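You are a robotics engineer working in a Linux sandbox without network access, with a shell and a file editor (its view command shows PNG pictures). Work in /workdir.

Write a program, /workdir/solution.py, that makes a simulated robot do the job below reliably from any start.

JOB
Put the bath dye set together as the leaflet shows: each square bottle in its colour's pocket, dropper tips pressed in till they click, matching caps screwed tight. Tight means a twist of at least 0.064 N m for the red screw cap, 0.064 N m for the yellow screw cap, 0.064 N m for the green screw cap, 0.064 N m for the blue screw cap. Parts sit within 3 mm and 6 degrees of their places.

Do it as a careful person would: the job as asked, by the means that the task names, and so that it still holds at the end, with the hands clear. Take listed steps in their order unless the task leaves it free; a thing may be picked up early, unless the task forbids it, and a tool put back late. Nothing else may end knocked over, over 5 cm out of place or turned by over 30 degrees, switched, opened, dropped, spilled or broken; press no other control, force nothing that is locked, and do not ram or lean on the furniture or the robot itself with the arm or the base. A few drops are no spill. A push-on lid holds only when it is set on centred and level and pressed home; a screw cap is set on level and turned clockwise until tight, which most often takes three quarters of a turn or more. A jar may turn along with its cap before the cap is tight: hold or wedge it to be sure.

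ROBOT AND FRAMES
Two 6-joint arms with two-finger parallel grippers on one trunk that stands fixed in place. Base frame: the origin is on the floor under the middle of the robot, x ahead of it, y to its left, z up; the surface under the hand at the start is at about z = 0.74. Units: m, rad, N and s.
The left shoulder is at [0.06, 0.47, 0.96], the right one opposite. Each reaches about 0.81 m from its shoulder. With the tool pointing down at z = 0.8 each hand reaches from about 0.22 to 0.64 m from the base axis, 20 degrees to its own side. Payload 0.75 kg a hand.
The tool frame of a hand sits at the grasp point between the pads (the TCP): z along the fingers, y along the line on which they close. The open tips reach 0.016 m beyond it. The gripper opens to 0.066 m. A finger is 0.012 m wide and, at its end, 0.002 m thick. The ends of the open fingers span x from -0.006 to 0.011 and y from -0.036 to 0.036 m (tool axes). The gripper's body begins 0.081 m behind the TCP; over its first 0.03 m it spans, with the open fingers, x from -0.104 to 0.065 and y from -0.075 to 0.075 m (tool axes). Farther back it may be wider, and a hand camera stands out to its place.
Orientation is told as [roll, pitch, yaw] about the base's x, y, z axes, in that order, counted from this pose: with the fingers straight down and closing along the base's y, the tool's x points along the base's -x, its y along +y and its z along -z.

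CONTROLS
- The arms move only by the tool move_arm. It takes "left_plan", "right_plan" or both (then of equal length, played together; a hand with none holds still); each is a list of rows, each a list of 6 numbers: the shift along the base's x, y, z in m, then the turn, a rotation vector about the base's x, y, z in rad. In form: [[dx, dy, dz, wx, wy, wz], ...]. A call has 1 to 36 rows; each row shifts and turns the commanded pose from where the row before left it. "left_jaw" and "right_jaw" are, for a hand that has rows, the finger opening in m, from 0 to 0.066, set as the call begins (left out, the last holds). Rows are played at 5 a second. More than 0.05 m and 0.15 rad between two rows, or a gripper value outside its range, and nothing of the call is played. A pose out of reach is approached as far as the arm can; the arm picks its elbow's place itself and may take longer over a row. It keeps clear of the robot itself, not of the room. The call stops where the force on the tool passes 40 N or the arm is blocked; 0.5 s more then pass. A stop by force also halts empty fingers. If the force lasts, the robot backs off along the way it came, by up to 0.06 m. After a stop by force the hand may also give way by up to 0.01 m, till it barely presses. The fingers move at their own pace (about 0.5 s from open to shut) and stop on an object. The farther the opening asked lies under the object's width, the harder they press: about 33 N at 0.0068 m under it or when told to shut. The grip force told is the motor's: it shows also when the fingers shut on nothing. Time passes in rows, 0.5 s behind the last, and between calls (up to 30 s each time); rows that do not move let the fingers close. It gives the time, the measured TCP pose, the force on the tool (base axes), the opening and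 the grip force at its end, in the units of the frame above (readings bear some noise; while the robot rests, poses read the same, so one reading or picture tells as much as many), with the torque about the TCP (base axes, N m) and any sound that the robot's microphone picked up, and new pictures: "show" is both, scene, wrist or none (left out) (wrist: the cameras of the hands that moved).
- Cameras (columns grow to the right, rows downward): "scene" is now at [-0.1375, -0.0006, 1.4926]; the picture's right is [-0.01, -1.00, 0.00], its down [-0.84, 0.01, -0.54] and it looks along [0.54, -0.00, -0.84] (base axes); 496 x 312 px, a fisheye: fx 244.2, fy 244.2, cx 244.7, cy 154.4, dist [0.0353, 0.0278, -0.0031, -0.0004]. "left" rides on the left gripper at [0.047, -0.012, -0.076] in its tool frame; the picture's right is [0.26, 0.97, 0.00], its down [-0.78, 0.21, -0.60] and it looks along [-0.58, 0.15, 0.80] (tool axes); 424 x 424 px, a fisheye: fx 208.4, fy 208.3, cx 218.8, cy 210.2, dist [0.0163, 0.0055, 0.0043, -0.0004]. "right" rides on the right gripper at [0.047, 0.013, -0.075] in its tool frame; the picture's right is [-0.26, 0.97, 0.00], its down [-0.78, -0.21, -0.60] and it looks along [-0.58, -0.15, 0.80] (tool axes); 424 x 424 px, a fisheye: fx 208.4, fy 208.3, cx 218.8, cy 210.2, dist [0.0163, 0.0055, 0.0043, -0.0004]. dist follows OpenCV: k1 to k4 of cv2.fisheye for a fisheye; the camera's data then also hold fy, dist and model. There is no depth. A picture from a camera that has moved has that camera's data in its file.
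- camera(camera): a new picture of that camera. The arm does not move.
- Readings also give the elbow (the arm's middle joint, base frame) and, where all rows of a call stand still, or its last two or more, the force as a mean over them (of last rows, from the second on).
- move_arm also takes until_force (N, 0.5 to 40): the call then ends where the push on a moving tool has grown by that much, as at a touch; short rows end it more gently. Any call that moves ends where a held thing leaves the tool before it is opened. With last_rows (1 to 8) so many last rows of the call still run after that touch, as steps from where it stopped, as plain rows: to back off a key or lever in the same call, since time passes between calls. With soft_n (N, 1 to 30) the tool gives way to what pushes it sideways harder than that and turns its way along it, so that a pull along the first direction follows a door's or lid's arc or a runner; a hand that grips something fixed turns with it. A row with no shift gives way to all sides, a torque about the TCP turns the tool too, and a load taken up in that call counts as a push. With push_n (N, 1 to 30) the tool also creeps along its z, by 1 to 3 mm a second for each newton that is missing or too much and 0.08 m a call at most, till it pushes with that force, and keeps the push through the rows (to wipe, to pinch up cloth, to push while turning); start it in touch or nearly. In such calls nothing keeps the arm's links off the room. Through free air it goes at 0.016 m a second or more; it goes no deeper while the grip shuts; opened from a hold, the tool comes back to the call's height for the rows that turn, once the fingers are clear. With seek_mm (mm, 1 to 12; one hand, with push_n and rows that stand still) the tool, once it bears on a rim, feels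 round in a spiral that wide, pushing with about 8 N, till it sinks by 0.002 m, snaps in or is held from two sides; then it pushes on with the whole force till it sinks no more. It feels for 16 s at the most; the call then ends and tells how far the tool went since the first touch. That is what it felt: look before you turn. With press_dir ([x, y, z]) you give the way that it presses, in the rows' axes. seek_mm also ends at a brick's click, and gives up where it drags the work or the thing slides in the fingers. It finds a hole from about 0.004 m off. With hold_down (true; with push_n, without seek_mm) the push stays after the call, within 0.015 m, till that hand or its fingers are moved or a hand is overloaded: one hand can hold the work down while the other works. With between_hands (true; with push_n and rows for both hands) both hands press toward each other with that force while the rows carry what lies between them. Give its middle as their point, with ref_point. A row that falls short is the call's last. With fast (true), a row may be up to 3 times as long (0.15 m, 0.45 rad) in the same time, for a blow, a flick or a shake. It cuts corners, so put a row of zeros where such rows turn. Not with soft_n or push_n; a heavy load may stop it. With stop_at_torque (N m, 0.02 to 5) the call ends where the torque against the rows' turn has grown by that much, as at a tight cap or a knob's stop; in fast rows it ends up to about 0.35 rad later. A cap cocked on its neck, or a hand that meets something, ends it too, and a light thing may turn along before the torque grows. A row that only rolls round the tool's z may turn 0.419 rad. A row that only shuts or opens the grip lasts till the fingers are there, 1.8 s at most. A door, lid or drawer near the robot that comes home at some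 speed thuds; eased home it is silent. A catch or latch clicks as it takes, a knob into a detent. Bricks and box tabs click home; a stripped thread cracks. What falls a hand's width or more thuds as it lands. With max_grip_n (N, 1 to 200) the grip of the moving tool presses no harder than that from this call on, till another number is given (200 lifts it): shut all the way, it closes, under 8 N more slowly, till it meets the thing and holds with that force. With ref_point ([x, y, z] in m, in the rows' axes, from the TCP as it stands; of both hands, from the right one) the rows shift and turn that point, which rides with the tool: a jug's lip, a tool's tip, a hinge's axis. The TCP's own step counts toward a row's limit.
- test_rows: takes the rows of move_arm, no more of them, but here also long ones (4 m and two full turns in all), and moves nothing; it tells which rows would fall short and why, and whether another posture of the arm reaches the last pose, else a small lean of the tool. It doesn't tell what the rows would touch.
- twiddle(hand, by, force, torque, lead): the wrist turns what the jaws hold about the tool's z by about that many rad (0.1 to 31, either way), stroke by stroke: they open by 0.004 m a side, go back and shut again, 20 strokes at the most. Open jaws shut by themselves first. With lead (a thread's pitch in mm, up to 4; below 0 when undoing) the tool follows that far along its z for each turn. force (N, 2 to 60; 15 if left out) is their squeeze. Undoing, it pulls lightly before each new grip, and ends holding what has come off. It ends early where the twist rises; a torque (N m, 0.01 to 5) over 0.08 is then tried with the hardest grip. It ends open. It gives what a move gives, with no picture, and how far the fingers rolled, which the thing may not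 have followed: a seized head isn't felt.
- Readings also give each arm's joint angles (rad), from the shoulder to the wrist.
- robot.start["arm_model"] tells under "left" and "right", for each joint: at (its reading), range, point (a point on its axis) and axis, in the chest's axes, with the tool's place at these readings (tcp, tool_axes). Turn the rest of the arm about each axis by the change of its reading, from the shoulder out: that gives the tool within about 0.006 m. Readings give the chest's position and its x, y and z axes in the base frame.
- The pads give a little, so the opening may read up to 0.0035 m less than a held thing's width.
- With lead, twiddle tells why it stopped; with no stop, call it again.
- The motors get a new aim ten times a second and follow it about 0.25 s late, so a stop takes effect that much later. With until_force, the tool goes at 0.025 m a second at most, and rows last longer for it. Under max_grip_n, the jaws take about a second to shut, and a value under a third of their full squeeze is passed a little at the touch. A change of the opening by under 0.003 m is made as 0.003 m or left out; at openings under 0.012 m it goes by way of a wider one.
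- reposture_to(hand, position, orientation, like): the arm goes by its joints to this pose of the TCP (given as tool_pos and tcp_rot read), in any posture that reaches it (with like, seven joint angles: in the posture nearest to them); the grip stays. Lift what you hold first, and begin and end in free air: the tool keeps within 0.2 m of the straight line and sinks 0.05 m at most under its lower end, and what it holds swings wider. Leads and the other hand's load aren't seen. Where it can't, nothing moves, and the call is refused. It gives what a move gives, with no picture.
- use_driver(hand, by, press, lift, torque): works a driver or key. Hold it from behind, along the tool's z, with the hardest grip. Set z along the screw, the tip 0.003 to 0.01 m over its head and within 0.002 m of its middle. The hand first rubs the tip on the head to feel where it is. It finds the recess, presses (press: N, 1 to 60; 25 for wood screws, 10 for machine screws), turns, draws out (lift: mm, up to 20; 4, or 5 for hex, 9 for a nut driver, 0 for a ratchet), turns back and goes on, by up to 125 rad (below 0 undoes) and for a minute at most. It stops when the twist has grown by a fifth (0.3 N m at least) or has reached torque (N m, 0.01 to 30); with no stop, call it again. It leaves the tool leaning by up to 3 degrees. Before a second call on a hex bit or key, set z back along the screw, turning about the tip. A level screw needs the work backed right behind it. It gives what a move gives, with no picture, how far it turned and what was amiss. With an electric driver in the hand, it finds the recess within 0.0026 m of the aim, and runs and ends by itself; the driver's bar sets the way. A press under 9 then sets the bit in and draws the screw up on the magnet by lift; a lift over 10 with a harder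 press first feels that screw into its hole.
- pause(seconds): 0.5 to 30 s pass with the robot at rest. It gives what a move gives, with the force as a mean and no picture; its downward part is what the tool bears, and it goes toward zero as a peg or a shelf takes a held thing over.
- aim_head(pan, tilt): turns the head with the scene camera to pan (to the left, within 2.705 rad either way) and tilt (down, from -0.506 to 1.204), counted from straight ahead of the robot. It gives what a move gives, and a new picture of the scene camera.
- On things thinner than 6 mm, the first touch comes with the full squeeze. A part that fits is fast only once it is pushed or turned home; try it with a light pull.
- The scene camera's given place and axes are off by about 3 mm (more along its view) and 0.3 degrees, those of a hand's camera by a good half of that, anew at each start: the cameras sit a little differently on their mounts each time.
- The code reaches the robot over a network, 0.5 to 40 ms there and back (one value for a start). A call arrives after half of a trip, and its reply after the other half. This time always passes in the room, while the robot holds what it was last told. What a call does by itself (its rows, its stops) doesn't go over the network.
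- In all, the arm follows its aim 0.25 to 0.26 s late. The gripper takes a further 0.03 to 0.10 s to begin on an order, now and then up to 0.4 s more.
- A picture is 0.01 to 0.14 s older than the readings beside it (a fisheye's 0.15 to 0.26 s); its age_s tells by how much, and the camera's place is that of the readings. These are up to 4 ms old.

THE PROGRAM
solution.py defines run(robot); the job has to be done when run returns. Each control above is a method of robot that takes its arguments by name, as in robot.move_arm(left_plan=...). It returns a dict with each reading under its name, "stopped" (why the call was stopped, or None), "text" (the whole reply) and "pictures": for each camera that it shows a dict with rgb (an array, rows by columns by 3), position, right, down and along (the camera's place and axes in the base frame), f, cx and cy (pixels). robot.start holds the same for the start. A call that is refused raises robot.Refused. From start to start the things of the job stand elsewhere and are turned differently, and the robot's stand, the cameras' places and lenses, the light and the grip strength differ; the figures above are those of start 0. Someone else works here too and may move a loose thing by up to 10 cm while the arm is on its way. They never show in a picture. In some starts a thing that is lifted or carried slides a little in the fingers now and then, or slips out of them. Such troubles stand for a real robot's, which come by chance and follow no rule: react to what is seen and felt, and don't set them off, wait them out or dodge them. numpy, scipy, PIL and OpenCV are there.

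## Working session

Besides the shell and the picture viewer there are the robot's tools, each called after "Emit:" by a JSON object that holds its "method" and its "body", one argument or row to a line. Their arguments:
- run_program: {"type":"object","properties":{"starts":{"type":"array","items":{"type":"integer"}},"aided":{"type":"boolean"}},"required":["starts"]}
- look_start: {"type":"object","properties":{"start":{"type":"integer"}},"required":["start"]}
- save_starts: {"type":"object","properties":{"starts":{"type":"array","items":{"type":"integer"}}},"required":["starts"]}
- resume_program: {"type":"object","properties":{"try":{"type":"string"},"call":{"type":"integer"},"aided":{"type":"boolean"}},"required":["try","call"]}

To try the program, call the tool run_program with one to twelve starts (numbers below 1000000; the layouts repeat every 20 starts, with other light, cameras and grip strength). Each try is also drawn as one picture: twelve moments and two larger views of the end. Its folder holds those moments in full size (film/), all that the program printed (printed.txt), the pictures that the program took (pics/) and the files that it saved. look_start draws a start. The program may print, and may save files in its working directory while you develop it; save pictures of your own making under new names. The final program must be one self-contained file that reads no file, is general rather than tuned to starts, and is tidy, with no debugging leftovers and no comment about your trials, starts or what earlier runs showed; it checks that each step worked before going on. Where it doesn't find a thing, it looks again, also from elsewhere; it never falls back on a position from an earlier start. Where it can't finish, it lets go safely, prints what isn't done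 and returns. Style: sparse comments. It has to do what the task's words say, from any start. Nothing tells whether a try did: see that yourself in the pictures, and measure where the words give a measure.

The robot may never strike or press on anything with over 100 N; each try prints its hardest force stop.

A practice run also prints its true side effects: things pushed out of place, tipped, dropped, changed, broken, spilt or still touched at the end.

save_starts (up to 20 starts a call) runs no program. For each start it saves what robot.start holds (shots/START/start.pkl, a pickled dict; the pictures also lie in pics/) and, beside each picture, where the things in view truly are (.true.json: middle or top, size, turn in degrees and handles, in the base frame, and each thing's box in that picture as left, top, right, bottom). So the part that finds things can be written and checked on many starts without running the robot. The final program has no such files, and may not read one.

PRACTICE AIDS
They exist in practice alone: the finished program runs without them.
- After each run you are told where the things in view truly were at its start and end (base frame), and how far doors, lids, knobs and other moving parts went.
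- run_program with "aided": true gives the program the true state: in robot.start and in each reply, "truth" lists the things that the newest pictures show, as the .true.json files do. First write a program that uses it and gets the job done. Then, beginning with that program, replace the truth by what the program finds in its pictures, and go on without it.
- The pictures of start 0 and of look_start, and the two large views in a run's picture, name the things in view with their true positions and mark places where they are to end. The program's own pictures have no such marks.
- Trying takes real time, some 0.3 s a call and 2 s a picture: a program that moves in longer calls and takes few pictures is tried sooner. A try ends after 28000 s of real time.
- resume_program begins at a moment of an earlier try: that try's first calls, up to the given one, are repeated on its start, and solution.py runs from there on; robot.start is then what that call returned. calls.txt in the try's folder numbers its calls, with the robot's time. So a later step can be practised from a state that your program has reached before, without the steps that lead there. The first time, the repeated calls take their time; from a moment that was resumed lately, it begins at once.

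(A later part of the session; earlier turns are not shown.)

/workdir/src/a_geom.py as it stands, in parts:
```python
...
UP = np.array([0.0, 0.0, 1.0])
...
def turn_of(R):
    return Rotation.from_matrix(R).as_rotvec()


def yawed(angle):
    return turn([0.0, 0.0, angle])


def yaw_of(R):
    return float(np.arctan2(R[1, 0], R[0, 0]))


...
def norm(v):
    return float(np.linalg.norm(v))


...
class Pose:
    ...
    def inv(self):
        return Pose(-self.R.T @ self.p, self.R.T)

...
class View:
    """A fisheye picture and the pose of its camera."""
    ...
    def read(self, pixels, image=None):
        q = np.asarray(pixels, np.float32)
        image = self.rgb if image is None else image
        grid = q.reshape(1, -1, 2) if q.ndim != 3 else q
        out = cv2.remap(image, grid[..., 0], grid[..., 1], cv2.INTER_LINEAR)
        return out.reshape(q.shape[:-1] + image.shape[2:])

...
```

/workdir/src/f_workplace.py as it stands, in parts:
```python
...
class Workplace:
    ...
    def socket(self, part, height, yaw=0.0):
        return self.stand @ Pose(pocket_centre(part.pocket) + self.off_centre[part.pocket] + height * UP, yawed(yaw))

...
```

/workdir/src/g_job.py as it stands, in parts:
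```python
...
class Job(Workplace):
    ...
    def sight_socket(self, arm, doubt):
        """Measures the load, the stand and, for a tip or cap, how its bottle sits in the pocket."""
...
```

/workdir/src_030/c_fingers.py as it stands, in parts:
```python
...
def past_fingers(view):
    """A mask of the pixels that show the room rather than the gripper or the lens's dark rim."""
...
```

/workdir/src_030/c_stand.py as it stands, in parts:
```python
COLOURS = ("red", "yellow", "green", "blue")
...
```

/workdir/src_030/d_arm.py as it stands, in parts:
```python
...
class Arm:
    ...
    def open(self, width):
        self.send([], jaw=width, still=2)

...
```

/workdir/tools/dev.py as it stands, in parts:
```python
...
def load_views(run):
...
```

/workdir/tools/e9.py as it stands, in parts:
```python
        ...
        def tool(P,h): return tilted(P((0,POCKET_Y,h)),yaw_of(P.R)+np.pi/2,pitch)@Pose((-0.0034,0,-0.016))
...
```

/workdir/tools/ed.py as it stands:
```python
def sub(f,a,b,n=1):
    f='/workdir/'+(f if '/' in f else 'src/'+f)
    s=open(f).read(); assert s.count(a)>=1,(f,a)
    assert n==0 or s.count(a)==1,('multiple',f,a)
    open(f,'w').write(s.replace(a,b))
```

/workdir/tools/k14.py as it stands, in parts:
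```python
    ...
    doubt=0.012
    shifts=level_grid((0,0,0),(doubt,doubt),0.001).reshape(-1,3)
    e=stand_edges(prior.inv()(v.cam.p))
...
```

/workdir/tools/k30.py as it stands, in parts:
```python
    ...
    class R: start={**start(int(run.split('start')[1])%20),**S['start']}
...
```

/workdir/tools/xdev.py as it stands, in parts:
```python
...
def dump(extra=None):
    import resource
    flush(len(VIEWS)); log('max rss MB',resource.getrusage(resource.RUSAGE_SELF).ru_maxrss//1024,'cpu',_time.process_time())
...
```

```bash
cd /workdir && sed -n 270,520p src/g_job.py; cat tools/xdev.py tools/m1.py tools/mk.sh tools/mkr.sh tools/sm.sh
```

```text
    def roll_room(self, arm, pose_at, direction, target):
        """How far the wrist can roll from where it is: clockwise for direction 1."""
        angle = 0.0
        while abs(arm.q[5] - arm.sign * direction * (angle + ROLL_STEP)) < 2.95 and \
                self.clearance(arm, [pose_at(direction * (angle + ROLL_STEP))], 0.04, target) > 0.006:
            angle += ROLL_STEP
        return angle

    def screw(self, arm, cap, held):
        """Turns the cap in strokes, with a grip so light that the pads slip soon after it is tight."""
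        top, resisted, offsets = self.socket(cap, cap.seat).p, 0.0, []

        def pose_at(angle):
            sunk = (cap.seat - cap.tight) * min(1.0, (cap.turned + max(angle, 0)) / THREAD)
            return Pose(top - sunk * UP, yawed(yaw - angle)) @ held.inv()

        while cap.turned < 1.5 * THREAD:
            arm.shut(13)
            if not arm.grips():
                raise Setback(f"the fingers missed the {cap.name}")
            yaw, gap, angle = yaw_of((arm.pose @ held).R), arm.gap, 0.0
            room = self.roll_room(arm, pose_at, 1, top)
            while angle < room:
                count = 2 if resisted or cap.turned + angle > THREAD - 1.4 else 6
                angles = [a for a in angle + ROLL_STEP * np.arange(1, count + 1) if a <= room]
                arm.bear([pose_at(a) for a in angles], 1.0 if cap.turned + angle < 1.4 else 0.0)
                angle = angles[-1]
                offsets.append(arm.windup - arm.twist)
                twist = (arm.twist + arm.windup - np.mean(offsets)) / 2
                if twist > TIGHT or arm.gap < gap - 0.0015:
                    resisted += max(twist, TIGHT)
                    break
                resisted = resisted if angle < 0.75 else 0.0
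            cap.turned += angle
            self.let_go(arm, 0.04)
            if resisted > (2.7 if cap.turned > THREAD + 0.25 else 8) * TIGHT:
                return
            yaw, held, arm.width = yaw_of((arm.pose @ held).R), cap.regrip, cap.width
            back = min(self.roll_room(arm, pose_at, -1, top), max(0.75, THREAD + 1.5 - cap.turned))
            if not back:
                break
            arm.bear([pose_at(-a) for a in np.arange(0, back + 0.01, ROLL_STEP)])
            arm.settle(pose_at(-back), 0.001, 3)
            arm.relax()
        raise Setback(f"the {cap.name} does not get tight")

    def sight_cap(self, arm, cap, doubt):
        """How high the cap sits on its bottle over its tight place."""
        view = arm.look()
        self.sight_stand(view, doubt)
        view.free = past_fingers(view)
        home, shifts = self.socket(cap, cap.tight), box((-0.002, 0.002), (-0.002, 0.002), (-0.001, 0.008), 0.001)
        score, _ = rate(view, cap, home, shifts)
        if score.max() < 0.15:
            self.fitted.remove(cap)
            cap.pose, cap.last_seen = None, home.p
            raise Setback(f"the {cap.name} is not on its bottle")
        known = information([5e-4, 5e-4, 0.004, 0.01, 0.01, 0.01])
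        fit = fit_edges(view, cap.edges, home, known, (2, 2, 1.5), floor=3, start=home.moved(shifts[np.argmax(score)]))
        return fit.pose.p[2] - home.p[2]

    def tighten(self, arm, cap, held):
        self.screw(arm, cap, held)
        arm.move(arm.drawn_in(arm.pose.raised(0.05)), step=0.012)
        if self.sight_cap(arm, cap, 0.004) > 0.002 and cap.turned < THREAD:
            raise Setback(f"the {cap.name} has not gone down on its thread")
        self.tight.append(cap)

    def retighten(self, arm, cap):
        """Takes hold again of a cap that is on its bottle but not tight."""
        def over(height):
            return self.socket(cap, height, yaw) @ cap.regrip.inv()

        self.make_way(arm)
        yaw = self.facing(arm, cap, cap.regrip)
        self.travel(arm, arm.drawn_in(over(cap.tight + 0.05)), jaw=0.04)
        height = np.clip(self.sight_cap(arm, cap, 0.012), 0, cap.seat - cap.tight)
        cap.turned = min(cap.turned, THREAD * (1 - height / (cap.seat - cap.tight)))
        arm.move(over(cap.tight + 0.04), over(cap.tight + height + 0.004), step=0.008)
        arm.settle(over(cap.tight + height), 0.001, 4)
        arm.width = cap.width
        self.tighten(arm, cap, cap.regrip)

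    def stand_way(self, shifts, leeway):
        """The places on the stand's way over bare table, for the first of the shifts that has one."""
        grid, room = self.table_room()
        outline = self.stand(rectangle((0, 0, TABLE - STAND_TOP), (0.26, 0.084), 0, trim=0).point)
        for shift, first in ((shift, first) for shift in shifts for first in ([0, 1, 0], [1, 0, 0])):
            swept = np.vstack([outline + step for step in (*np.linspace(0, shift * first, 12), *np.linspace(shift * first, shift, 12))])
            away = stand_clearance(self.stand, swept)
            cols, rows = np.clip(np.round((swept - grid[0, 0])[:, :2] / RASTER).astype(int), 0, np.array(room.shape[::-1]) - 1).T
            if ((away < 0.006) | (room[rows, cols] > np.minimum(leeway, away / 2))).all():
                return [self.stand.p + shift * first, self.stand.p + shift]
        return None

    def at_stand(self, point, yaw, lean):
        """The tool with its fingertips at a point of the stand, turned from square to it and leaning."""
        facing = wrap(yaw_of(self.stand.R) + np.pi / 2, np.pi) + yaw
        return Pose(self.stand(point), yawed(facing) @ turn([0, -lean, 0]) @ DOWNWARD) @ Pose((-0.0034, 0, -FINGER_END))

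    def stand_hold(self, way):
        """How to take the stand: by a wall between two empty pockets, or else by a bottle in it."""
        full = {part.pocket for part in self.fitted}
        holds = [((pocket_centre(k) + pocket_centre(k + 1)) / 2 - 0.014 * UP, 0.0, 0.0275) for k in (1, 0, 2) if not full & {k, k + 1}]
        holds += [(pocket_centre(k) + 0.016 * UP, yaw, 0.034) for k in (1, 2, 0, 3) if k in full for yaw in (-np.pi / 2, np.pi / 2)]
        free = [arm for arm in self.arms if not arm.load]
        for leans in ((0, 0.1, 0.2, 0.3, -0.1, -0.2, -0.3), (0.4, 0.5, 0.6, 0.7, -0.45, -0.6)):
            for (point, yaw, width), lean, arm in itertools.product(holds, leans, free):
                low = self.at_stand(point * [1, 1, 0] + 0.016 * UP, yaw, lean)
                poses = [low.moved((p - self.stand.p) * [1, 1, 0] + 0.006 * arm.outward(p)) for p in (self.stand.p, *way)]
                poses = [pose.raised(0.075 if width > 0.03 else 0.03) for pose in poses] + poses
                if all(arm.posture(pose) is not None for pose in poses) and self.leaflet.clearance(np.vstack([pose(gripper_points(0.047)) for pose in poses])) > 0.006:
                    arm.width = width
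                    return arm, (point, yaw, lean), poses[0].p[2] - self.at_stand(point, yaw, lean).p[2]
        raise Unfinished("the stand is out of reach")

    def slide_stand(self, way):
        """Slides the stand over the table through the given places."""
        arm, hold, rise = self.stand_hold(way)
        self.make_way(arm)
        self.travel(arm, self.at_stand(*hold).raised(rise), jaw=0.047)
        self.sight_stand(arm.look(), 0.012)
        arm.move(self.at_stand(*hold).raised(rise), self.at_stand(*hold).raised(0.025), step=0.008)
        self.sight_stand(arm.look(), 0.004)
        arm.settle(self.at_stand(*hold).raised(0.02), 0.001)
        arm.move(self.at_stand(*hold), step=0.005)
        grip = arm.pose
        arm.shut()
        if not arm.grips():
            raise Setback("the fingers missed the stand")
        self.stand_home = self.stand_home or self.stand
        for place in way:
            arm.drag(grip.moved((place - self.stand.p) * [1, 1, 0] + 0.001 * UP))
        self.stand = self.stand.moved((arm.pose.p - grip.p) * [1, 1, 0])
        self.let_go(arm, 0.045)
        arm.move(arm.pose.raised(rise), step=0.01)
        self.survey_scene()

    def stand_excess(self, shift=0.0):
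        """How far the stand's worst pocket would lie out of reach."""
        return max(self.beyond_reach(self.stand(pocket_centre(k)) + shift) for k in range(4))

    def fetch_stand(self):
        """Slides the stand to the nearest place where its pockets are in reach and parts can be passed on before it."""
        spots, room = self.shared_spots()
        spots = spots[room > 0.016]
        shifts = sorted(box((-0.21, max(0.0, 0.36 - self.stand.p[0])), (-0.1, 0.1), (0, 0), 0.004)[::2], key=lambda s: norm(s * [1, 1.5, 0]))

        def serves(shift, margin, gap):
            before = spots[spots[:, 0] < self.stand.p[0] + shift[0]]
            return self.stand_excess(shift) < -margin and (stand_clearance(self.stand.moved(shift), before) > gap).any()

        for margin, gap, leeway in ((0.02, 0.036, 0.012), (0.011, 0.03, 0.008), (0.002, 0.026, 0.005), (-0.004, 0.023, 0.005)):
            way = self.stand_way((shift for shift in shifts if serves(shift, margin, gap)), leeway)
            if way:
                return self.slide_stand(way)
        raise Unfinished("the stand can't be brought into reach")

    def stand_is_home(self):
        return not self.stand_home or norm(self.stand.p - self.stand_home.p) < 0.04

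    def return_stand(self):
        """Slides the stand back to where it stood."""
        self.survey_scene()
        offsets = sorted(box((-0.03, 0), (-0.016, 0.016), (0, 0), 0.005)[::2], key=norm)
        way = self.stand_way([(self.stand_home.p - self.stand.p) * [1, 1, 0] + offset for offset in offsets], 0.006)
        if not way:
            raise Setback("the stand's old place is not free")
        self.slide_stand(way)

    def advance(self, part):
        if self.stand_excess() > (0.009 if self.fitted or self.stand_home else -0.005):
            return self.fetch_stand()
        if part in self.fitted:
            return self.retighten(self.nearest(self.socket(part, 0).p), part)
        arm = next((arm for arm in self.arms if arm.load is part), None)
        if not arm:
            if not part.pose:
                self.search(part)
            arm = min(self.arms, key=lambda arm: (arm.distance(part.pose.p) > REACH, not self.reaches(arm, part), arm.distance(part.pose.p)))
            self.pick(arm, part)
        arm.heard = ""
        if self.reaches(arm, part) and norm(turn_of(arm.held.R @ DOWNWARD)) < 0.1:
            return self.place(arm, part)
        if not self.free_spots():
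            self.survey_scene()
        if not self.free_spots():
            return self.fetch_stand()
        self.put_down(arm, part)

    def recover(self):
        for arm in self.arms:
            if arm.load and arm.empty():
                arm.load.pose, arm.load.last_seen, arm.load = None, arm.pose.p, None
            if arm.pose.p[2] < CRUISE - 0.01:
                arm.relax()
                if not arm.load:
                    arm.open(min(OPEN, arm.gap + 0.012))
                arm.move(arm.drawn_in(arm.pose.raised(CRUISE - arm.pose.p[2])), step=0.015)
            if not arm.in_step:
                self.park(arm)

    def done(self, part):
        return part in (self.tight if isinstance(part, Cap) else self.fitted)

    def persist(self, step, done, failure, tries):
        troubled, self.setbacks = False, 0
        for _ in range(tries):
            try:
                if troubled:
                    self.recover()
                troubled = False
                if not done():
                    step()
                if done():
                    return
            except (Setback, self.robot.Refused) as setback:
                print(f"Trying again: {setback}.")
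                troubled, self.setbacks = True, self.setbacks + 1
        raise Unfinished(failure)

    def assemble(self):
        for arm in self.arms:
            self.persist(lambda: self.prepare(arm), lambda: arm.matched, f"the {arm.side} arm could not be matched with its camera", 5)
        for part in self.parts:
            self.persist(lambda: self.advance(part), lambda: self.done(part), f"the {part.name} could not be fitted", 12)
        self.persist(self.return_stand, self.stand_is_home, "the stand could not be put back where it stood", 3)

    def withdraw(self):
        """Sets down what a hand still holds and draws both hands back."""
        steps = [self.recover] + [lambda arm=arm: arm.load and self.put_down(arm, arm.load) for arm in self.arms]
        for step in steps + [lambda arm=arm: self.park(arm) for arm in self.arms]:
            try:
                step()
            except (Setback, Unfinished, self.robot.Refused) as trouble:
                print(f"While drawing back: {trouble}.")


def run(robot):
    job = Job(robot)
    try:
        job.assemble()
    except Unfinished as reason:
        print(f"Stopped: {reason}.")
    job.withdraw()
    missing = [part.name for part in job.parts if not job.done(part)]
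    print("Not done: " + ", ".join(missing) + "." if missing else "The set is complete.")


# ---- development hooks
import pickle, time as _time
np.set_printoptions(suppress=True,linewidth=220,precision=2)
VIEWS=[]
def flush(upto):
    for i in range(upto):
        if VIEWS[i] is None: continue
        tag,v=VIEWS[i]; VIEWS[i]=None
        d={k:x for k,x in v.__dict__.items() if k not in ('free','smooth','grain','likeness')}; d['rgb']=v.rgb.astype(np.uint8)
        for k in list(d):
            if isinstance(d[k],Pose): d[k]=('pose',d[k].p,d[k].R)
        with open('views.seq','ab') as f: pickle.dump((tag,d),f)
def keep(v,tag=''):
    flush(len(VIEWS)); VIEWS.append((tag,v)); return v
def dump(extra=None):
    import resource
    flush(len(VIEWS)); log('max rss MB',resource.getrusage(resource.RUSAGE_SELF).ru_maxrss//1024,'cpu',_time.process_time())
class Spy:
    def __init__(s,robot): s._r=robot; s.start=robot.start; s.Refused=robot.Refused; s.truth=robot.start.get('truth'); s.n=0; s.t=0; s.pics=0
    def __getattr__(s,name):
        f=getattr(s._r,name)
        def call(**k):
            r=f(**k); s.n+=1; s.t=r.get('time_s',s.t)
            if r.get('pictures'): s.pics+=1; s.truth=r.get('truth')
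            ex=[ln for ln in r.get('text','').split('\n') if any(w in ln for w in ('heard','reach','stopped','short'))]
            if ex and name!='test_rows': print(f'[{s.n} {s.t:.1f}]',name,'TEXT',*ex)
            return r
        return call
SPY=None
def log(*a): print(f'[{SPY.n} {SPY.t:.1f}]',*a)
def P3(P): return f'{P.p*1e3} yaw {np.degrees(yaw_of(P.R)):.1f}'
import inspect
def caller(k=2): return inspect.stack(0)[k].function
_look=Arm.look
def look(self):
    v=_look(self); v.truth=SPY.truth; v.side=self.side; v.call=SPY.n; v.load=self.load and self.load.name; v.held=self.held
    keep(v,caller()); return v
Arm.look=look
_fit=fit_edges
def fit_edges(view,model,prior,known,*a,**k):
    f=_fit(view,model,prior,known,*a,**k); d=prior.to(f.pose)
    log(f'   v{len(VIEWS)-1} fit {caller()} {f.hits}/{f.seen} at {f.pose.p*1e3} moved {d[:3]*1e3} {np.degrees(d[3:])}')
    view.__dict__.setdefault('fits',[]).append((getattr(getattr(model,'__self__',None),'name','stand' if caller()!='fit_mount' else 'mount'),f.pose.p,f.pose.R,prior.p,prior.R))
    return f
_match=match_stand
def match_stand(view,*a,**k):
    r=_match(view,*a,**k); log('   match',round(r[0],2),r[1] and P3(r[1]))
    if view.tool is None: view.truth=SPY.truth; keep(view,'scene')
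    return r
_cal=Arm.calibrate
def cal(self,s,st):
    r=_cal(self,s,st); log(self.side,'offsets',np.degrees(r[0]),'stand',P3(r[1]),'misfit %.1f'%r[2]); return r
Arm.calibrate=cal
def st(a,goal=None):
    s=f"{a.side} p {a.pose.p*1e3}"
    if goal is not None: m=goal.to(a.pose); s+=f" err {m[:3]*1e3} {np.degrees(m[3:])}"
    return s+f" F {a.reply[a.side+'_force']} Mz {a.twist} gap {a.gap*1e3:.1f} g {a.reply[a.side+'_grasp_force']}"
def wrapm(cls,name,after=None,before=None):
    f=getattr(cls,name)
    def g(self,*a,**k):
        if before: before(self,*a,**k)
        r=f(self,*a,**k)
        if after: after(self,r,*a,**k)
        return r
    g.__name__=name; setattr(cls,name,g)
def truths(*names):
    return '; '.join(f"{t['name']} {t['centre']} y{t['yaw']:.0f} t{t['tilt']}" for t in (SPY.truth or []) if any(n in t['name'] for n in names))
def tname(part): return {'bottle':part.colour+' stock','cap':part.colour+' screw'}.get(part.sort,'dropper')
JOB=None
def snapshot(tag):
    import copy
    S={'arms':[{k:v for k,v in a.__dict__.items() if k not in('robot','reply','load')} for a in JOB.arms],'loads':[a.load and JOB.parts.index(a.load) for a in JOB.arms],
       'job':{k:v for k,v in JOB.__dict__.items() if k not in('robot','arms')},'start':START0}
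    import io
    class Pk(pickle.Pickler):
        def reducer_override(s,o):
            if isinstance(o,(Pose,View,Chain,Part,Leaflet)): return (dict,(),None,None,iter([('__cls',type(o).__name__)]+[(k,v) for k,v in o.__dict__.items() if k not in('smooth','grain','likeness','truth','fits')]))
            return NotImplemented
    with open(f'snap_{SPY.n}.pkl','wb') as f: Pk(f).dump(S)
    log('SNAP',tag)
def unsnap(path,robot):
    memo={}
    def re(o):
        if id(o) in memo: return memo[id(o)]
        if isinstance(o,dict) and '__cls' in o:
            c=globals()[o['__cls']]; x=c.__new__(c); memo[id(o)]=x; x.__dict__.update({k:re(v) for k,v in o.items() if k!='__cls'}); return x
        if isinstance(o,dict): return {k:re(v) for k,v in o.items()}
        if isinstance(o,list): return [re(v) for v in o]
        return o
    S=pickle.load(open(path,'rb')); global START0; START0=S['start']; now=robot.start; robot.start={**now,**START0}
    S=re(S); job=Job(robot); job.__dict__.update(S['job'])
    for a,d,l in zip(job.arms,S['arms'],S['loads']):
        a.__dict__.update(d); a.load=None if l is None else job.parts[l]; a.take(now)
    return job
START0=None
wrapm(Arm,'settle',after=lambda a,r,g,*x,**k:log('   settled',st(a,g)))
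wrapm(Arm,'lower',after=lambda a,r,g,*x,**k:log('   lowered left %.1f'%(r*1e3),st(a,g)))
wrapm(Arm,'shut',after=lambda a,r,*x,**k:log('   shut',st(a)))
wrapm(Arm,'open',after=lambda a,r,*x,**k:log('   open',st(a)))
wrapm(Arm,'bear',after=lambda a,r,poses,push=0,**k:log('      bear',push,st(a,poses[-1]),'q5 %.2f lag %.1f strain %.3f'%(a.q[5],a.sign*1e3*(a.q[5]-a.aim_q[5]),(a.twist+a.windup)/2)))
wrapm(Arm,'admits',after=lambda a,r,g:r or log('   not admitted',P3(g)))
wrapm(Job,'advance',before=lambda j,p:snapshot(p.name))
for n_ in('pick','place','put_down'): wrapm(Job,n_,before=lambda j,a,p,n_=n_:log('==',n_,a.side,p.name,p.pose and P3(p.pose)))
wrapm(Job,'slide_stand',before=lambda j,w:(j.stand_home and snapshot('return'),log('== slide',P3(j.stand),np.array(w)*1e3)),after=lambda j,r,w:log('   pulled',P3(j.stand),truths('stand','tray')))
wrapm(Arm,'drag',after=lambda a,r,g:log('   dragged',st(a,g)))
wrapm(Job,'screw',before=lambda j,a,c,h:log('== screw'))
wrapm(Job,'screw',after=lambda j,r,a,c,h:log('   screwed',c.turned))
wrapm(Job,'sight_cap',after=lambda j,r,a,c,d:log('   cap height %.1f'%(r*1e3)))
wrapm(Job,'tighten',after=lambda j,r,a,c,h:log('   tightened',truths(tname(c))))
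wrapm(Job,'sight',after=lambda j,r,a,p,*x:log('      in tool',a.pose.inv()(p.pose.p)*1e3,truths(tname(p)) if not x else ''))
wrapm(Job,'sight_load',after=lambda j,r,v,a:log('      held',a.held.p*1e3,np.degrees(turn_of(a.held.R@DOWNWARD)),'|',truths(tname(a.load)) if a.load.sort!='dropper tip' else [(t['centre'],t['tilt']) for t in SPY.truth or [] if 'dropper' in t['name'] and norm(np.array(t['centre'])-a.pose.p)<0.04]))
wrapm(Job,'note',after=lambda j,r,*x:log('   noted',[(p.name[:22],np.round(p.pose.p[:2]*1e3).tolist()) for p in j.parts if p.pose and p not in j.fitted]))
_rate=rate
def rate(view,part,pose,shifts):
    r=_rate(view,part,pose,shifts)
    if caller()=='sight_cap': log('      cap rate %.2f'%r[0].max(),shifts[np.argmax(r[0])]*1e3)
    return r
_scan=scan
def scan(view,part,centre,half):
    r=_scan(view,part,centre,half); log('      scan',part.sort,part.colour,half,[(round(s,2),np.round(p.p[:2]*1e3).tolist()) for s,p in r[:6]]); return r
class Abort(BaseException): pass
GUARD={'setbacks':7,'time':1900,'n':0,'t0':None}
def guard(j):
    GUARD['n']+=1
    if GUARD['n']>GUARD['setbacks']: raise Abort('too many setbacks')
wrapm(Job,'recover',before=guard)
_send=Arm.send
GOAL=[None]
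def send(self,*a,**k):
    GUARD['t0']=GUARD['t0'] or SPY.t
    if SPY.t-GUARD['t0']>GUARD['time']: raise Abort('too long')
    r=_send(self,*a,**k)
    if GOAL[0] is not None:
        foot=self.held(self.load.bottom*UP) if self.load else PAD*UP; log('      step foot err',(self.pose(foot)-GOAL[0](foot))*1e3,np.degrees(GOAL[0].to(self.pose)[3:]),'F',self.reply[self.side+'_force'],'q-aim',(self.q-self.aim_q)*1e3)
    return r
Arm.send=send
_lower=Arm.lower
def lower(self,goal,force):
    GOAL[0]=goal; foot=self.held(self.load.bottom*UP) if self.load else PAD*UP; log('      start foot err',(self.pose(foot)-goal(foot))*1e3,'sag',self.slack[:,0]*1e3,'play',self.slack[:,1]*1e3)
    try: return _lower(self,goal,force)
    finally: GOAL[0]=None
Arm.lower=lower
wrapm(Job,'sight_socket',after=lambda j,r,a,d:log('      off centre',j.off_centre[a.load.pocket,:2]*1e3))
def begin(robot,snap=None):
    global SPY,JOB,START0
    SPY=robot=Spy(robot)
    if snap:
        import glob
        JOB=unsnap(glob.glob(f'/workdir/runs/{snap[0]}*/snap_{snap[1]}.pkl')[0],robot); SPY.n=snap[1]
        for a in JOB.arms: a.matched=True
    else:
        START0={k:robot.start[k] for k in ('arm_model','chest position','chest axes','pictures')}
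        JOB=Job(robot)
    return JOB
_run=run
def run(robot,snap=None):
    global Job
    job=begin(robot,snap); J=Job; Job=lambda r:job
    try: _run(robot)
    except Abort as e: log('ABORT',e)
    finally: dump(); log('END pictures',SPY.pics)
#!/bin/bash
cd /workdir; cat src/[a-y]_*.py tools/xdev.py $1 > solution.py; python3 -m py_compile solution.py
#!/bin/bash
# mkr.sh RUN CALL : build for a resume
cd /workdir; sed "s/snap=None/snap=('$1',$2)/" tools/m1.py > tools/m2.py
/workdir/tools/mk.sh tools/m2.py
#!/bin/bash
# sm.sh RUN : trouble summary
for d in /workdir/runs/$1_start*; do echo "== $(basename $d)"; grep -E "Trying|Stopped|While|TEXT|== slide|pulled|Not done|complete|ABORT|Error" $d/printed.txt | grep -v "heard: snap" | cut -c1-200; echo -n "   screwed: "; grep -E "screwed|cap height" $d/printed.txt | awk '{printf "%s ",$NF}'; echo; done
```

```bash
cd /workdir && cat tools/bench3.py tools/dev.py tools/ed.py tools/k30.py; ls runs | tail -40; du -sh runs
```

```text
src=open('/workdir/tools/bench.py').read().split("if __name__")[0].replace('bench.pkl','bench3.pkl'); exec(src)
KW=eval(os.environ.get('KW','{}'))
def stand_one(a):
    j,mode=a; d=B[j][0]
    name,p,R,p0,R0=[f for f in d['fits'] if f[0]=='stand'][-1]; v=mk(B[j],mode); st=Pose(p,R); prior=Pose(p0,R0)
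    if v.tag=='calibrate':
        fit=fit_edges(v,stand_edges,prior,information([0.02]*3+[0.1]*3),(10,8,6,4,3,2,2),**KW)
    else:
        if v.load: v.hide((v.tool@v.held)(part_named(v.load).hull()))
        for u in v.truth:
            for k,c in enumerate(COLOURS):
                if c in u['name'] and abs(u['foot_top_z'][0]-0.75)<0.0015 and 'stock' in u['name']:
                    v.hide(st(Bottle(c).in_stand()))
                    if v.load and 'cap' in v.load: v.hide(st(Cap(c).in_stand()))
        fit=fit_edges(v,stand_edges,prior,information([0.004,0.004,0.003,0.012,0.012,0.03]),(5,4,3,2,2),start=Pose(p+[4e-4,-4e-4,0],R0),**KW)
    return (v.tag,fit.share,fit.hits,fit.pose,d['run'],d['i'],st)
if __name__=='__main__':
    from multiprocessing import Pool
    ref=None
    for mode in (0,1,2):
        with Pool(2) as p: R=p.map(stand_one,[(j,mode) for j in range(len(B))])
        ref=ref or R
        for tag in('calibrate','sight_socket'):
          for bad in (False,True):
            if bad and mode: continue
            T=[(r,(q[3] if mode else q[6]).to(r[3])) for r,q in zip(R,ref) if r[0]==tag and (r[4]=='030_start14')==bad]
            print(mode,tag,'14' if bad else '',len(T),'share',np.percentile([r[1] for r,_ in T],[0,5,50]),'xy',np.percentile([1e3*norm(d[:2]) for _,d in T],[50,90,100]),'z',np.percentile([1e3*d[2] for _,d in T],[0,10,50,90,100]),'tilt',np.percentile([np.degrees(norm(d[3:5])) for _,d in T],[50,90,100]))
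        if mode==0: print([(r[5],round(r[1],2),np.round(np.degrees(turn_of(r[3].R@yawed(np.pi/2)))[:2],1).tolist(),round(r[3].p[2]*1e3,1)) for r in R if r[4]=='030_start14'])
import sys,glob,json,pickle,time,os
exec(''.join(open(f).read() for f in sorted(glob.glob('/workdir/src/[a-y]_*.py'))))
np.set_printoptions(suppress=True,linewidth=220,precision=2)
def start(s): return pickle.load(open(f'/workdir/shots/{s}/start.pkl','rb'))
def things(s):
    T={}
    for c in ['scene','left','right']:
        for t in json.load(open(f'/workdir/shots/{s}/pics/000_{c}.true.json'))['things']: T[(t['name'],tuple(t['centre']))]=t
    return list(T.values())
def named(T,n): return [t for t in T if t['name']==n]
def show(name,ims,cols=3):
    ims=[np.clip(i,0,255).astype(np.uint8) for i in ims]
    H=max(i.shape[0] for i in ims);W=max(i.shape[1] for i in ims)
    ims=[np.pad(i,((0,H-i.shape[0]),(0,W-i.shape[1]),(0,0))) for i in ims]
    while len(ims)%cols: ims.append(ims[0]*0)
    cv2.imwrite(f'/workdir/view/{name}.png',np.vstack([np.hstack(ims[i:i+cols]) for i in range(0,len(ims),cols)])[...,::-1])
def crop(view,P,half=60,sc=4,marks=(),text=''):
    c=np.round(view.project(P)).astype(int) if len(P)==3 else np.array(P)
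    M=np.array([[-sc,0,(half+c[0])*sc],[0,-sc,(half+c[1])*sc]],float)
    im=np.clip(cv2.warpAffine(view.rgb,M,(2*half*sc,2*half*sc),flags=cv2.INTER_CUBIC),0,255).astype(np.uint8)
    for pts,col in marks:
        for q in (pts if pts.shape[1]==2 else view.project(pts))@M[:,:2].T+M[:,2]: cv2.circle(im,(int(round(q[0]*8)),int(round(q[1]*8))),8,col,-1,cv2.LINE_AA,3)
    cv2.putText(im,text,(4,14),0,0.45,(255,255,0),1)
    return im
def load_views(run):
    V=[]; out=[]; extra=None; g=glob.glob(f'/workdir/runs/{run}/views.seq') or glob.glob(f'/workdir/runs/{run}*/views.seq')
    if g:
        with open(g[0],'rb') as f:
            while f.peek(1): out.append(pickle.load(f))
    else: out,extra=pickle.load(open(glob.glob(f'/workdir/runs/{run}*/views.pkl')[0],'rb'))
    for tag,d in out:
        v=View.__new__(View); v.__dict__.update({k:(Pose(x[1],x[2]) if isinstance(x,tuple) and len(x)==3 and x[0]=='pose' else x) for k,x in d.items()})
        v.rgb=v.rgb.astype(np.float32); v.free=np.ones(v.rgb.shape[:2],np.float32); v.tag=tag; V.append(v)
    return V,extra
def side(view,xy,z0,z1,half=0.022,px=0.00008,text=''):
    d=unit(np.r_[xy-view.cam.p[:2],0]); r=np.cross(d,UP)
    u,z=np.meshgrid(np.arange(-half,half,px),np.arange(z1,z0,-px))
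    P=np.r_[xy,0]+u[...,None]*r+z[...,None]*UP
    q=view.project(P).astype(np.float32); im=np.clip(cv2.remap(view.rgb,q[...,0],q[...,1],cv2.INTER_CUBIC),0,255).astype(np.uint8)
    for k in range(int(np.ceil(z0*200)),int(z1*200)+1):
        y=int(round((z1-k/200)/px)); cv2.putText(im,str(k*5),(2,y+4),0,0.4,(0,255,0),1)
        for j in range(-int(half*200),int(half*200)+1): cv2.circle(im,(int(round((j/200+half)/px)),y),1 if j else 2,(0,255,0),-1)
    cv2.putText(im,text,(60,14),0,0.5,(255,255,0),1)
    return im
def sub(f,a,b,n=1):
    f='/workdir/'+(f if '/' in f else 'src/'+f)
    s=open(f).read(); assert s.count(a)>=1,(f,a)
    assert n==0 or s.count(a)==1,('multiple',f,a)
    open(f,'w').write(s.replace(a,b))
exec(open('/workdir/tools/dev.py').read())
import io
def snap(run,call):
    memo={}
    def re(o):
        if id(o) in memo: return memo[id(o)]
        if isinstance(o,dict) and '__cls' in o:
            c=globals()[o['__cls']]; x=c.__new__(c); memo[id(o)]=x; x.__dict__.update({k:re(v) for k,v in o.items() if k!='__cls'}); return x
        if isinstance(o,dict): return {k:re(v) for k,v in o.items()}
        if isinstance(o,list): return [re(v) for v in o]
        return o
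    S=pickle.load(open(f'/workdir/runs/{run}/snap_{call}.pkl','rb'))
    class R: start={**start(int(run.split('start')[1])%20),**S['start']}
    S=re(S); j=Job(R); j.__dict__.update(S['job'])
    for a,d,l in zip(j.arms,S['arms'],S['loads']):
        a.__dict__.update(d); a.load=None if l is None else j.parts[l]
    return j
def roomimg(j,marks=(),sc=3):
    grid,room=j.table_room()
    rgb=j.scene.sample(grid); free=j.scene.sample(grid,j.scene.free)
    a=rgb*(0.5+0.5*free[...,None]); b=a.copy(); b[room<0.006]=b[room<0.006]*0.4+np.array([0,90,120]); 
    out=[]
    for im in (a,b):
        im=cv2.resize(np.clip(im,0,255).astype(np.uint8),None,fx=sc,fy=sc,interpolation=cv2.INTER_NEAREST)
        for pts,col in marks:
            for q in ((pts-grid[0,0])[:,:2]/RASTER+0.5)*sc: cv2.circle(im,(int(q[0]),int(q[1])),1,col,-1)
        out.append(np.ascontiguousarray(im.transpose(1,0,2)[::-1,::-1]))
    return out
def outl(st): return st(rectangle((0,0,TABLE-STAND_TOP),(0.26,0.084),0,trim=0).point)
026_start10
026_start12
026_start13
026_start15
026_start16
026_start17
026_start2
026_start3
026_start4
026_start5
026_start9
027_start10
027_start13
028_start1
028_start10
028_start12
028_start13
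028_start2
028_start3
028_start5
028_start9
029_start1
029_start10
029_start12
029_start13
029_start16
029_start5
029_start7
029_start8
029_start9
030_start11
030_start13
030_start14
030_start15
030_start17
030_start18
030_start25
030_start4
030_start6
030_start8
5.2G	runs
```

```bash
cd /workdir && cat > tools/bench4.py <<'EOF'
exec(open('/workdir/tools/dev.py').read())
import re
def collect():
    out=[]
    for d in sorted(glob.glob('/workdir/runs/029_*')+glob.glob('/workdir/runs/030_*')):
        run=os.path.basename(d)
        V,_=load_views(run)
        for i,v in enumerate(V):
            if v.tag=='sight_socket' and 'bottle' != v.load.split()[-1] or v.tag=='sight_socket' and 'tip' in v.load:
                v.run,v.i=run,i; v.rgb=v.rgb.astype(np.uint8); v.free=None
                out.append({k:(('pose',x.p,x.R) if isinstance(x,Pose) else x) for k,x in v.__dict__.items()})
    pickle.dump(out,open('/workdir/bench4.pkl','wb'))
if not os.path.exists('/workdir/bench4.pkl'): collect()
B=pickle.load(open('/workdir/bench4.pkl','rb'))
def mk(d):
    v=View.__new__(View); v.__dict__.update({k:(Pose(x[1],x[2]) if isinstance(x,tuple) and len(x)==3 and x[0]=='pose' else x) for k,x in d.items()})
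    v.rgb=v.rgb.astype(np.float32); v.free=past_fingers(v); return v
class FakeArm:
    def __init__(s,v,load): s.v,s.load,s.held,s.gap,s.width=v,load,v.held,v.gap,v.gap+0.001
    def look(s): return s.v
    def empty(s): return False
    def grips(s): return True
def setup(j):
    v=mk(B[j]); job=Job.__new__(Job)
    job.parts=[sort(c) for sort in (Bottle,Tip,Cap) for c in COLOURS]
    load=[p for p in job.parts if p.name==v.load][0]
    job.fitted=job.parts[:job.parts.index(load)]; job.off_centre=np.zeros((4,3))
    f=[f for f in v.fits if f[0]=='stand']
    if not f: return None
    job.stand=Pose(f[0][3],f[0][4]); job.survey_scene=lambda:None
    return v,job,FakeArm(v,load)
def one(j):
    s=setup(j)
    if not s: return None
    v,job,arm=s; load=arm.load
    first=j==0 or B[j-1]['load']!=v.load or B[j-1]['run']!=v.run or v.call-B[j-1]['call']>25
    try: job.sight_socket(arm,0.012 if first else 0.003)
    except Setback: return (v.run,v.i,load.sort,first,0,np.full(2,np.nan),0,0)
    T=v.truth or []
    tb=[t for t in T if t['name'].startswith(load.colour+' stock')]
    tl=[t for t in T if ('dropper' in t['name'] if load.sort!='cap' else t['name'].startswith(load.colour+' screw')) and norm(np.array(t['centre'])-v.tool.p)<0.035]
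    if not tb or not tl: return None
    tl=max(tl,key=lambda t:t['centre'][2])
    mid=(v.tool@arm.held)((load.top+load.bottom)/2*UP)
    err=(job.socket(load,0.052).p-mid)-(np.array(tb[0]['centre'])-np.array(tl['centre']))
    side=(job.stand.inv()(v.cam.p)-job.stand.inv()(v.tool.p))[1]
    return (v.run,v.i,load.sort,first,side,(err@v.tool.R)[:2]*1e3,job.off_centre[load.pocket,:2]*1e3,getattr(job,'dbg',0))
if __name__=='__main__':
    from multiprocessing import Pool
    with Pool(2) as p: R=[r for r in p.map(one,range(len(B))) if r]
    for sort in ('dropper tip','cap'):
        for far in (False,True):
            for first in (True,False):
                E=np.array([r[5] for r in R if r[2]==sort and (r[4]>0)==far and r[3]==first]).reshape(-1,2)
                if len(E): print(sort,'far' if far else 'label','first' if first else 'later',len(E),'nan',np.isnan(E[:,0]).sum(),'mean',np.nanmean(E,0),'sd',np.nanstd(E,0),'worst',np.nanpercentile(np.linalg.norm(E,axis=1),[90,100]))
    for r in sorted(R,key=lambda r:-np.nan_to_num(norm(r[5]),nan=99))[:16]: print(r)
EOF
time python3 tools/bench4.py
```

```text
dropper tip label first 40 nan 0 mean [-1.37 -0.02] sd [0.64 0.51] worst [2.22 2.63]
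dropper tip label later 41 nan 0 mean [-1.6   0.22] sd [0.72 0.45] worst [2.61 2.9 ]
dropper tip far first 21 nan 0 mean [-0.23  0.27] sd [1.02 0.44] worst [1.42 3.5 ]
dropper tip far later 29 nan 0 mean [-0.34 -0.21] sd [0.97 0.68] worst [1.93 2.22]
cap label first 38 nan 0 mean [-0.07 -0.09] sd [0.84 0.53] worst [1.57 1.94]
cap label later 40 nan 0 mean [-0.03 -0.05] sd [0.76 0.47] worst [1.34 1.71]
cap far first 19 nan 0 mean [0.49 0.39] sd [0.76 0.56] worst [1.64 2.31]
cap far later 19 nan 0 mean [1.17 0.01] sd [0.71 0.59] worst [2.19 2.68]
('030_start13', 58, 'dropper tip', True, np.float64(0.04451632339374395), array([-3.5 ,  0.03]), array([-0.67, -0.52]), 0)
('029_start12', 41, 'dropper tip', False, np.float64(-0.046586676689425566), array([-2.66,  1.16]), array([0.44, 0.53]), 0)
('029_start5', 52, 'dropper tip', False, np.float64(-0.049937016802957146), array([-2.77,  0.8 ]), array([0.26, 0.64]), 0)
('029_start1', 38, 'dropper tip', False, np.float64(-0.04809025422794205), array([-2.87,  0.03]), array([-0.07,  0.41]), 0)
('029_start16', 52, 'dropper tip', False, np.float64(-0.04735621169202514), array([-2.86,  0.1 ]), array([ 0.01, -0.22]), 0)
('029_start9', 84, 'cap', False, np.float64(0.04697254037712606), array([2.64, 0.46]), array([-0.12,  0.06]), 0)
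('029_start16', 44, 'dropper tip', True, np.float64(-0.047467036914997374), array([-2.52,  0.76]), array([0.13, 0.72]), 0)
('030_start13', 69, 'dropper tip', False, np.float64(-0.04443049733033483), array([-2.6, -0.1]), array([0.07, 0.36]), 0)
('029_start1', 37, 'dropper tip', True, np.float64(-0.04802361537223471), array([-2.51, -0.1 ]), array([-0.18,  0.32]), 0)
('030_start11', 49, 'dropper tip', False, np.float64(-0.04703091877211868), array([-2.49,  0.21]), array([0.27, 0.49]), 0)
('029_start12', 47, 'dropper tip', True, np.float64(-0.046489637632584846), array([-2.5 , -0.16]), array([-0.24,  0.39]), 0)
('029_start16', 45, 'dropper tip', False, np.float64(-0.04758829235309564), array([-2.44,  0.4 ]), array([0.23, 0.85]), 0)
('030_start11', 48, 'dropper tip', True, np.float64(-0.04731309326564781), array([-2.45, -0.29]), array([0.21, 0.36]), 0)
('029_start16', 80, 'cap', False, np.float64(0.04490574975912631), array([2.24, 0.94]), array([-0.31,  0.15]), 0)
('030_start11', 42, 'dropper tip', False, np.float64(-0.047129735235564074), array([-2.33, -0.13]), array([-0.03, -0.05]), 0)
('029_start9', 83, 'cap', True, np.float64(0.04820354610866895), array([ 2.26, -0.48]), array([0.38, 0.18]), 0)
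real	0m40.191s
user	1m0.279s
sys	0m8.586s
```

```bash
cd /workdir && python3 - <<'EOF'
exec(open('tools/ed.py').read())
sub('tools/bench4.py',"""    err=(job.socket(load,0.052).p-mid)-(np.array(tb[0]['centre'])-np.array(tl['centre']))
""","""    Rl=yawed(yaw_of(job.stand.R))
    err=Rl@job.stand.R.T@(job.socket(load,0.014).p-mid)-(np.array(tb[0]['centre'])-np.array(tl['centre']))
""")
sub('tools/bench4.py',"(err@v.tool.R)[:2]*1e3,job","(err@v.tool.R)*1e3,job")
sub('tools/bench4.py',"np.full(2,np.nan)","np.full(3,np.nan)")
sub('tools/bench4.py',".reshape(-1,2)",".reshape(-1,3)")
sub('tools/bench4.py',"np.linalg.norm(E,axis=1)","np.linalg.norm(E[:,:2],axis=1)")
sub('tools/bench4.py',"norm(r[5])","norm(r[5][:2])")
sub('tools/bench4.py',"getattr(job,'dbg',0))","getattr(job,'dbg',0),arm.held.p*1e3,np.degrees(turn_of(Rl.T@job.stand.R))[:2])")
sub('tools/bench4.py',"[:16]: print(r)","[:12]: print(*r)")
EOF
python3 tools/bench4.py; python3 - <<'EOF'
import pickle
B=pickle.load(open('/workdir/bench4.pkl','rb'))
for t in B[0]['truth'][:8]: print(t)
EOF
```

```text
dropper tip label first 40 nan 0 mean [-1.37  0.09  1.4 ] sd [0.67 0.47 0.76] worst [2.22 2.76]
dropper tip label later 41 nan 0 mean [-1.6   0.22  1.93] sd [0.77 0.47 0.8 ] worst [2.65 3.13]
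dropper tip far first 21 nan 0 mean [-0.33 -0.02  0.84] sd [0.95 0.4  1.12] worst [1.31 3.32]
dropper tip far later 29 nan 0 mean [-0.3   0.08  1.58] sd [0.82 0.71 1.74] worst [1.88 2.33]
cap label first 38 nan 0 mean [ 0.11 -0.11  0.43] sd [0.9  0.46 0.57] worst [1.36 2.76]
cap label later 40 nan 0 mean [ 0.04 -0.05  0.64] sd [0.76 0.43 0.64] worst [1.2  1.67]
cap far first 19 nan 0 mean [ 0.47 -0.04  0.83] sd [0.75 0.46 0.67] worst [1.39 2.72]
cap far later 19 nan 0 mean [ 0.81 -0.01  0.94] sd [0.75 0.61 0.83] worst [1.91 2.4 ]
030_start13 58 dropper tip True 0.04451632339374395 [-3.31 -0.1   4.56] [-0.67 -0.52] 0 [ 3.8   0.34 16.93] [-0.17  0.16]
030_start13 69 dropper tip False -0.04443049733033483 [-3.09 -0.53  3.74] [0.07 0.36] 0 [ 3.15  0.63 17.7 ] [-0.36  0.25]
030_start13 68 dropper tip False -0.044539026997629294 [-2.87 -0.91  4.94] [-0.08  0.42] 0 [ 3.29  0.56 17.64] [-0.54  0.43]
029_start16 52 dropper tip False -0.04735621169202514 [-2.85  0.21  2.39] [ 0.01 -0.22] 0 [ 3.38  0.05 17.98] [-0.2  -0.11]
029_start12 41 dropper tip False -0.046586676689425566 [-2.56  1.06  2.45] [0.44 0.53] 0 [ 3.96 -0.17 17.16] [-0.11  0.26]
029_start16 66 cap True -0.04760145154916351 [ 2.74 -0.37  0.27] [ 0.63 -0.49] 0 [ 2.21  0.09 27.33] [ 0.45 -0.06]
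029_start16 44 dropper tip True -0.047467036914997374 [-2.63  0.83  2.83] [0.13 0.72] 0 [ 3.51 -0.21 18.4 ] [-0.29 -0.01]
029_start9 83 cap True 0.04820354610866895 [ 2.71 -0.12 -0.23] [0.38 0.18] 0 [-1.44  0.13 28.8 ] [-0.17  0.18]
029_start5 52 dropper tip False -0.049937016802957146 [-2.5   0.88  1.44] [0.26 0.64] 0 [ 3.47 -0.19 18.68] [0.13 0.03]
030_start11 49 dropper tip False -0.04703091877211868 [-2.61  0.35  2.45] [0.27 0.49] 0 [ 3.66 -0.19 18.2 ] [-0.22 -0.03]
030_start11 48 dropper tip True -0.04731309326564781 [-2.59 -0.11  1.96] [0.21 0.36] 0 [ 3.51 -0.09 18.45] [-0.35 -0.08]
030_start6 65 cap True -0.046743538754795755 [ 2.49 -0.25 -0.05] [ 0.13 -0.75] 0 [ 1.01 -0.08 27.26] [ 0.29 -0.03]
{'name': 'dye stand', 'centre': [0.434, 0.134, 0.757], 'size': [0.26, 0.084, 0.034], 'yaw': -90.0, 'tilt': 0, 'foot_top_z': [0.74, 0.774]}
{'name': 'red stock bottle', 'centre': [0.443, 0.227, 0.788], 'size': [0.034, 0.034, 0.076], 'yaw': -90.0, 'tilt': 0, 'foot_top_z': [0.75, 0.826]}
{'name': 'yellow stock bottle', 'centre': [0.443, 0.165, 0.788], 'size': [0.034, 0.034, 0.076], 'yaw': -89.0, 'tilt': 0, 'foot_top_z': [0.75, 0.826]}
{'name': 'green stock bottle', 'centre': [0.443, 0.103, 0.788], 'size': [0.034, 0.034, 0.076], 'yaw': 0.0, 'tilt': 0, 'foot_top_z': [0.75, 0.826]}
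{'name': 'blue stock bottle', 'centre': [0.443, 0.041, 0.788], 'size': [0.034, 0.034, 0.076], 'yaw': 180.0, 'tilt': 0, 'foot_top_z': [0.75, 0.826]}
{'name': 'red screw cap', 'centre': [0.345, -0.156, 0.764], 'size': [0.028, 0.028, 0.041], 'yaw': -80.0, 'tilt': 0, 'foot_top_z': [0.744, 0.785]}
{'name': 'yellow screw cap', 'centre': [0.394, -0.238, 0.764], 'size': [0.028, 0.028, 0.041], 'yaw': -81.0, 'tilt': 0, 'foot_top_z': [0.744, 0.785]}
{'name': 'green screw cap', 'centre': [0.335, -0.097, 0.764], 'size': [0.028, 0.028, 0.041], 'yaw': -80.0, 'tilt': 0, 'foot_top_z': [0.744, 0.785]}
```

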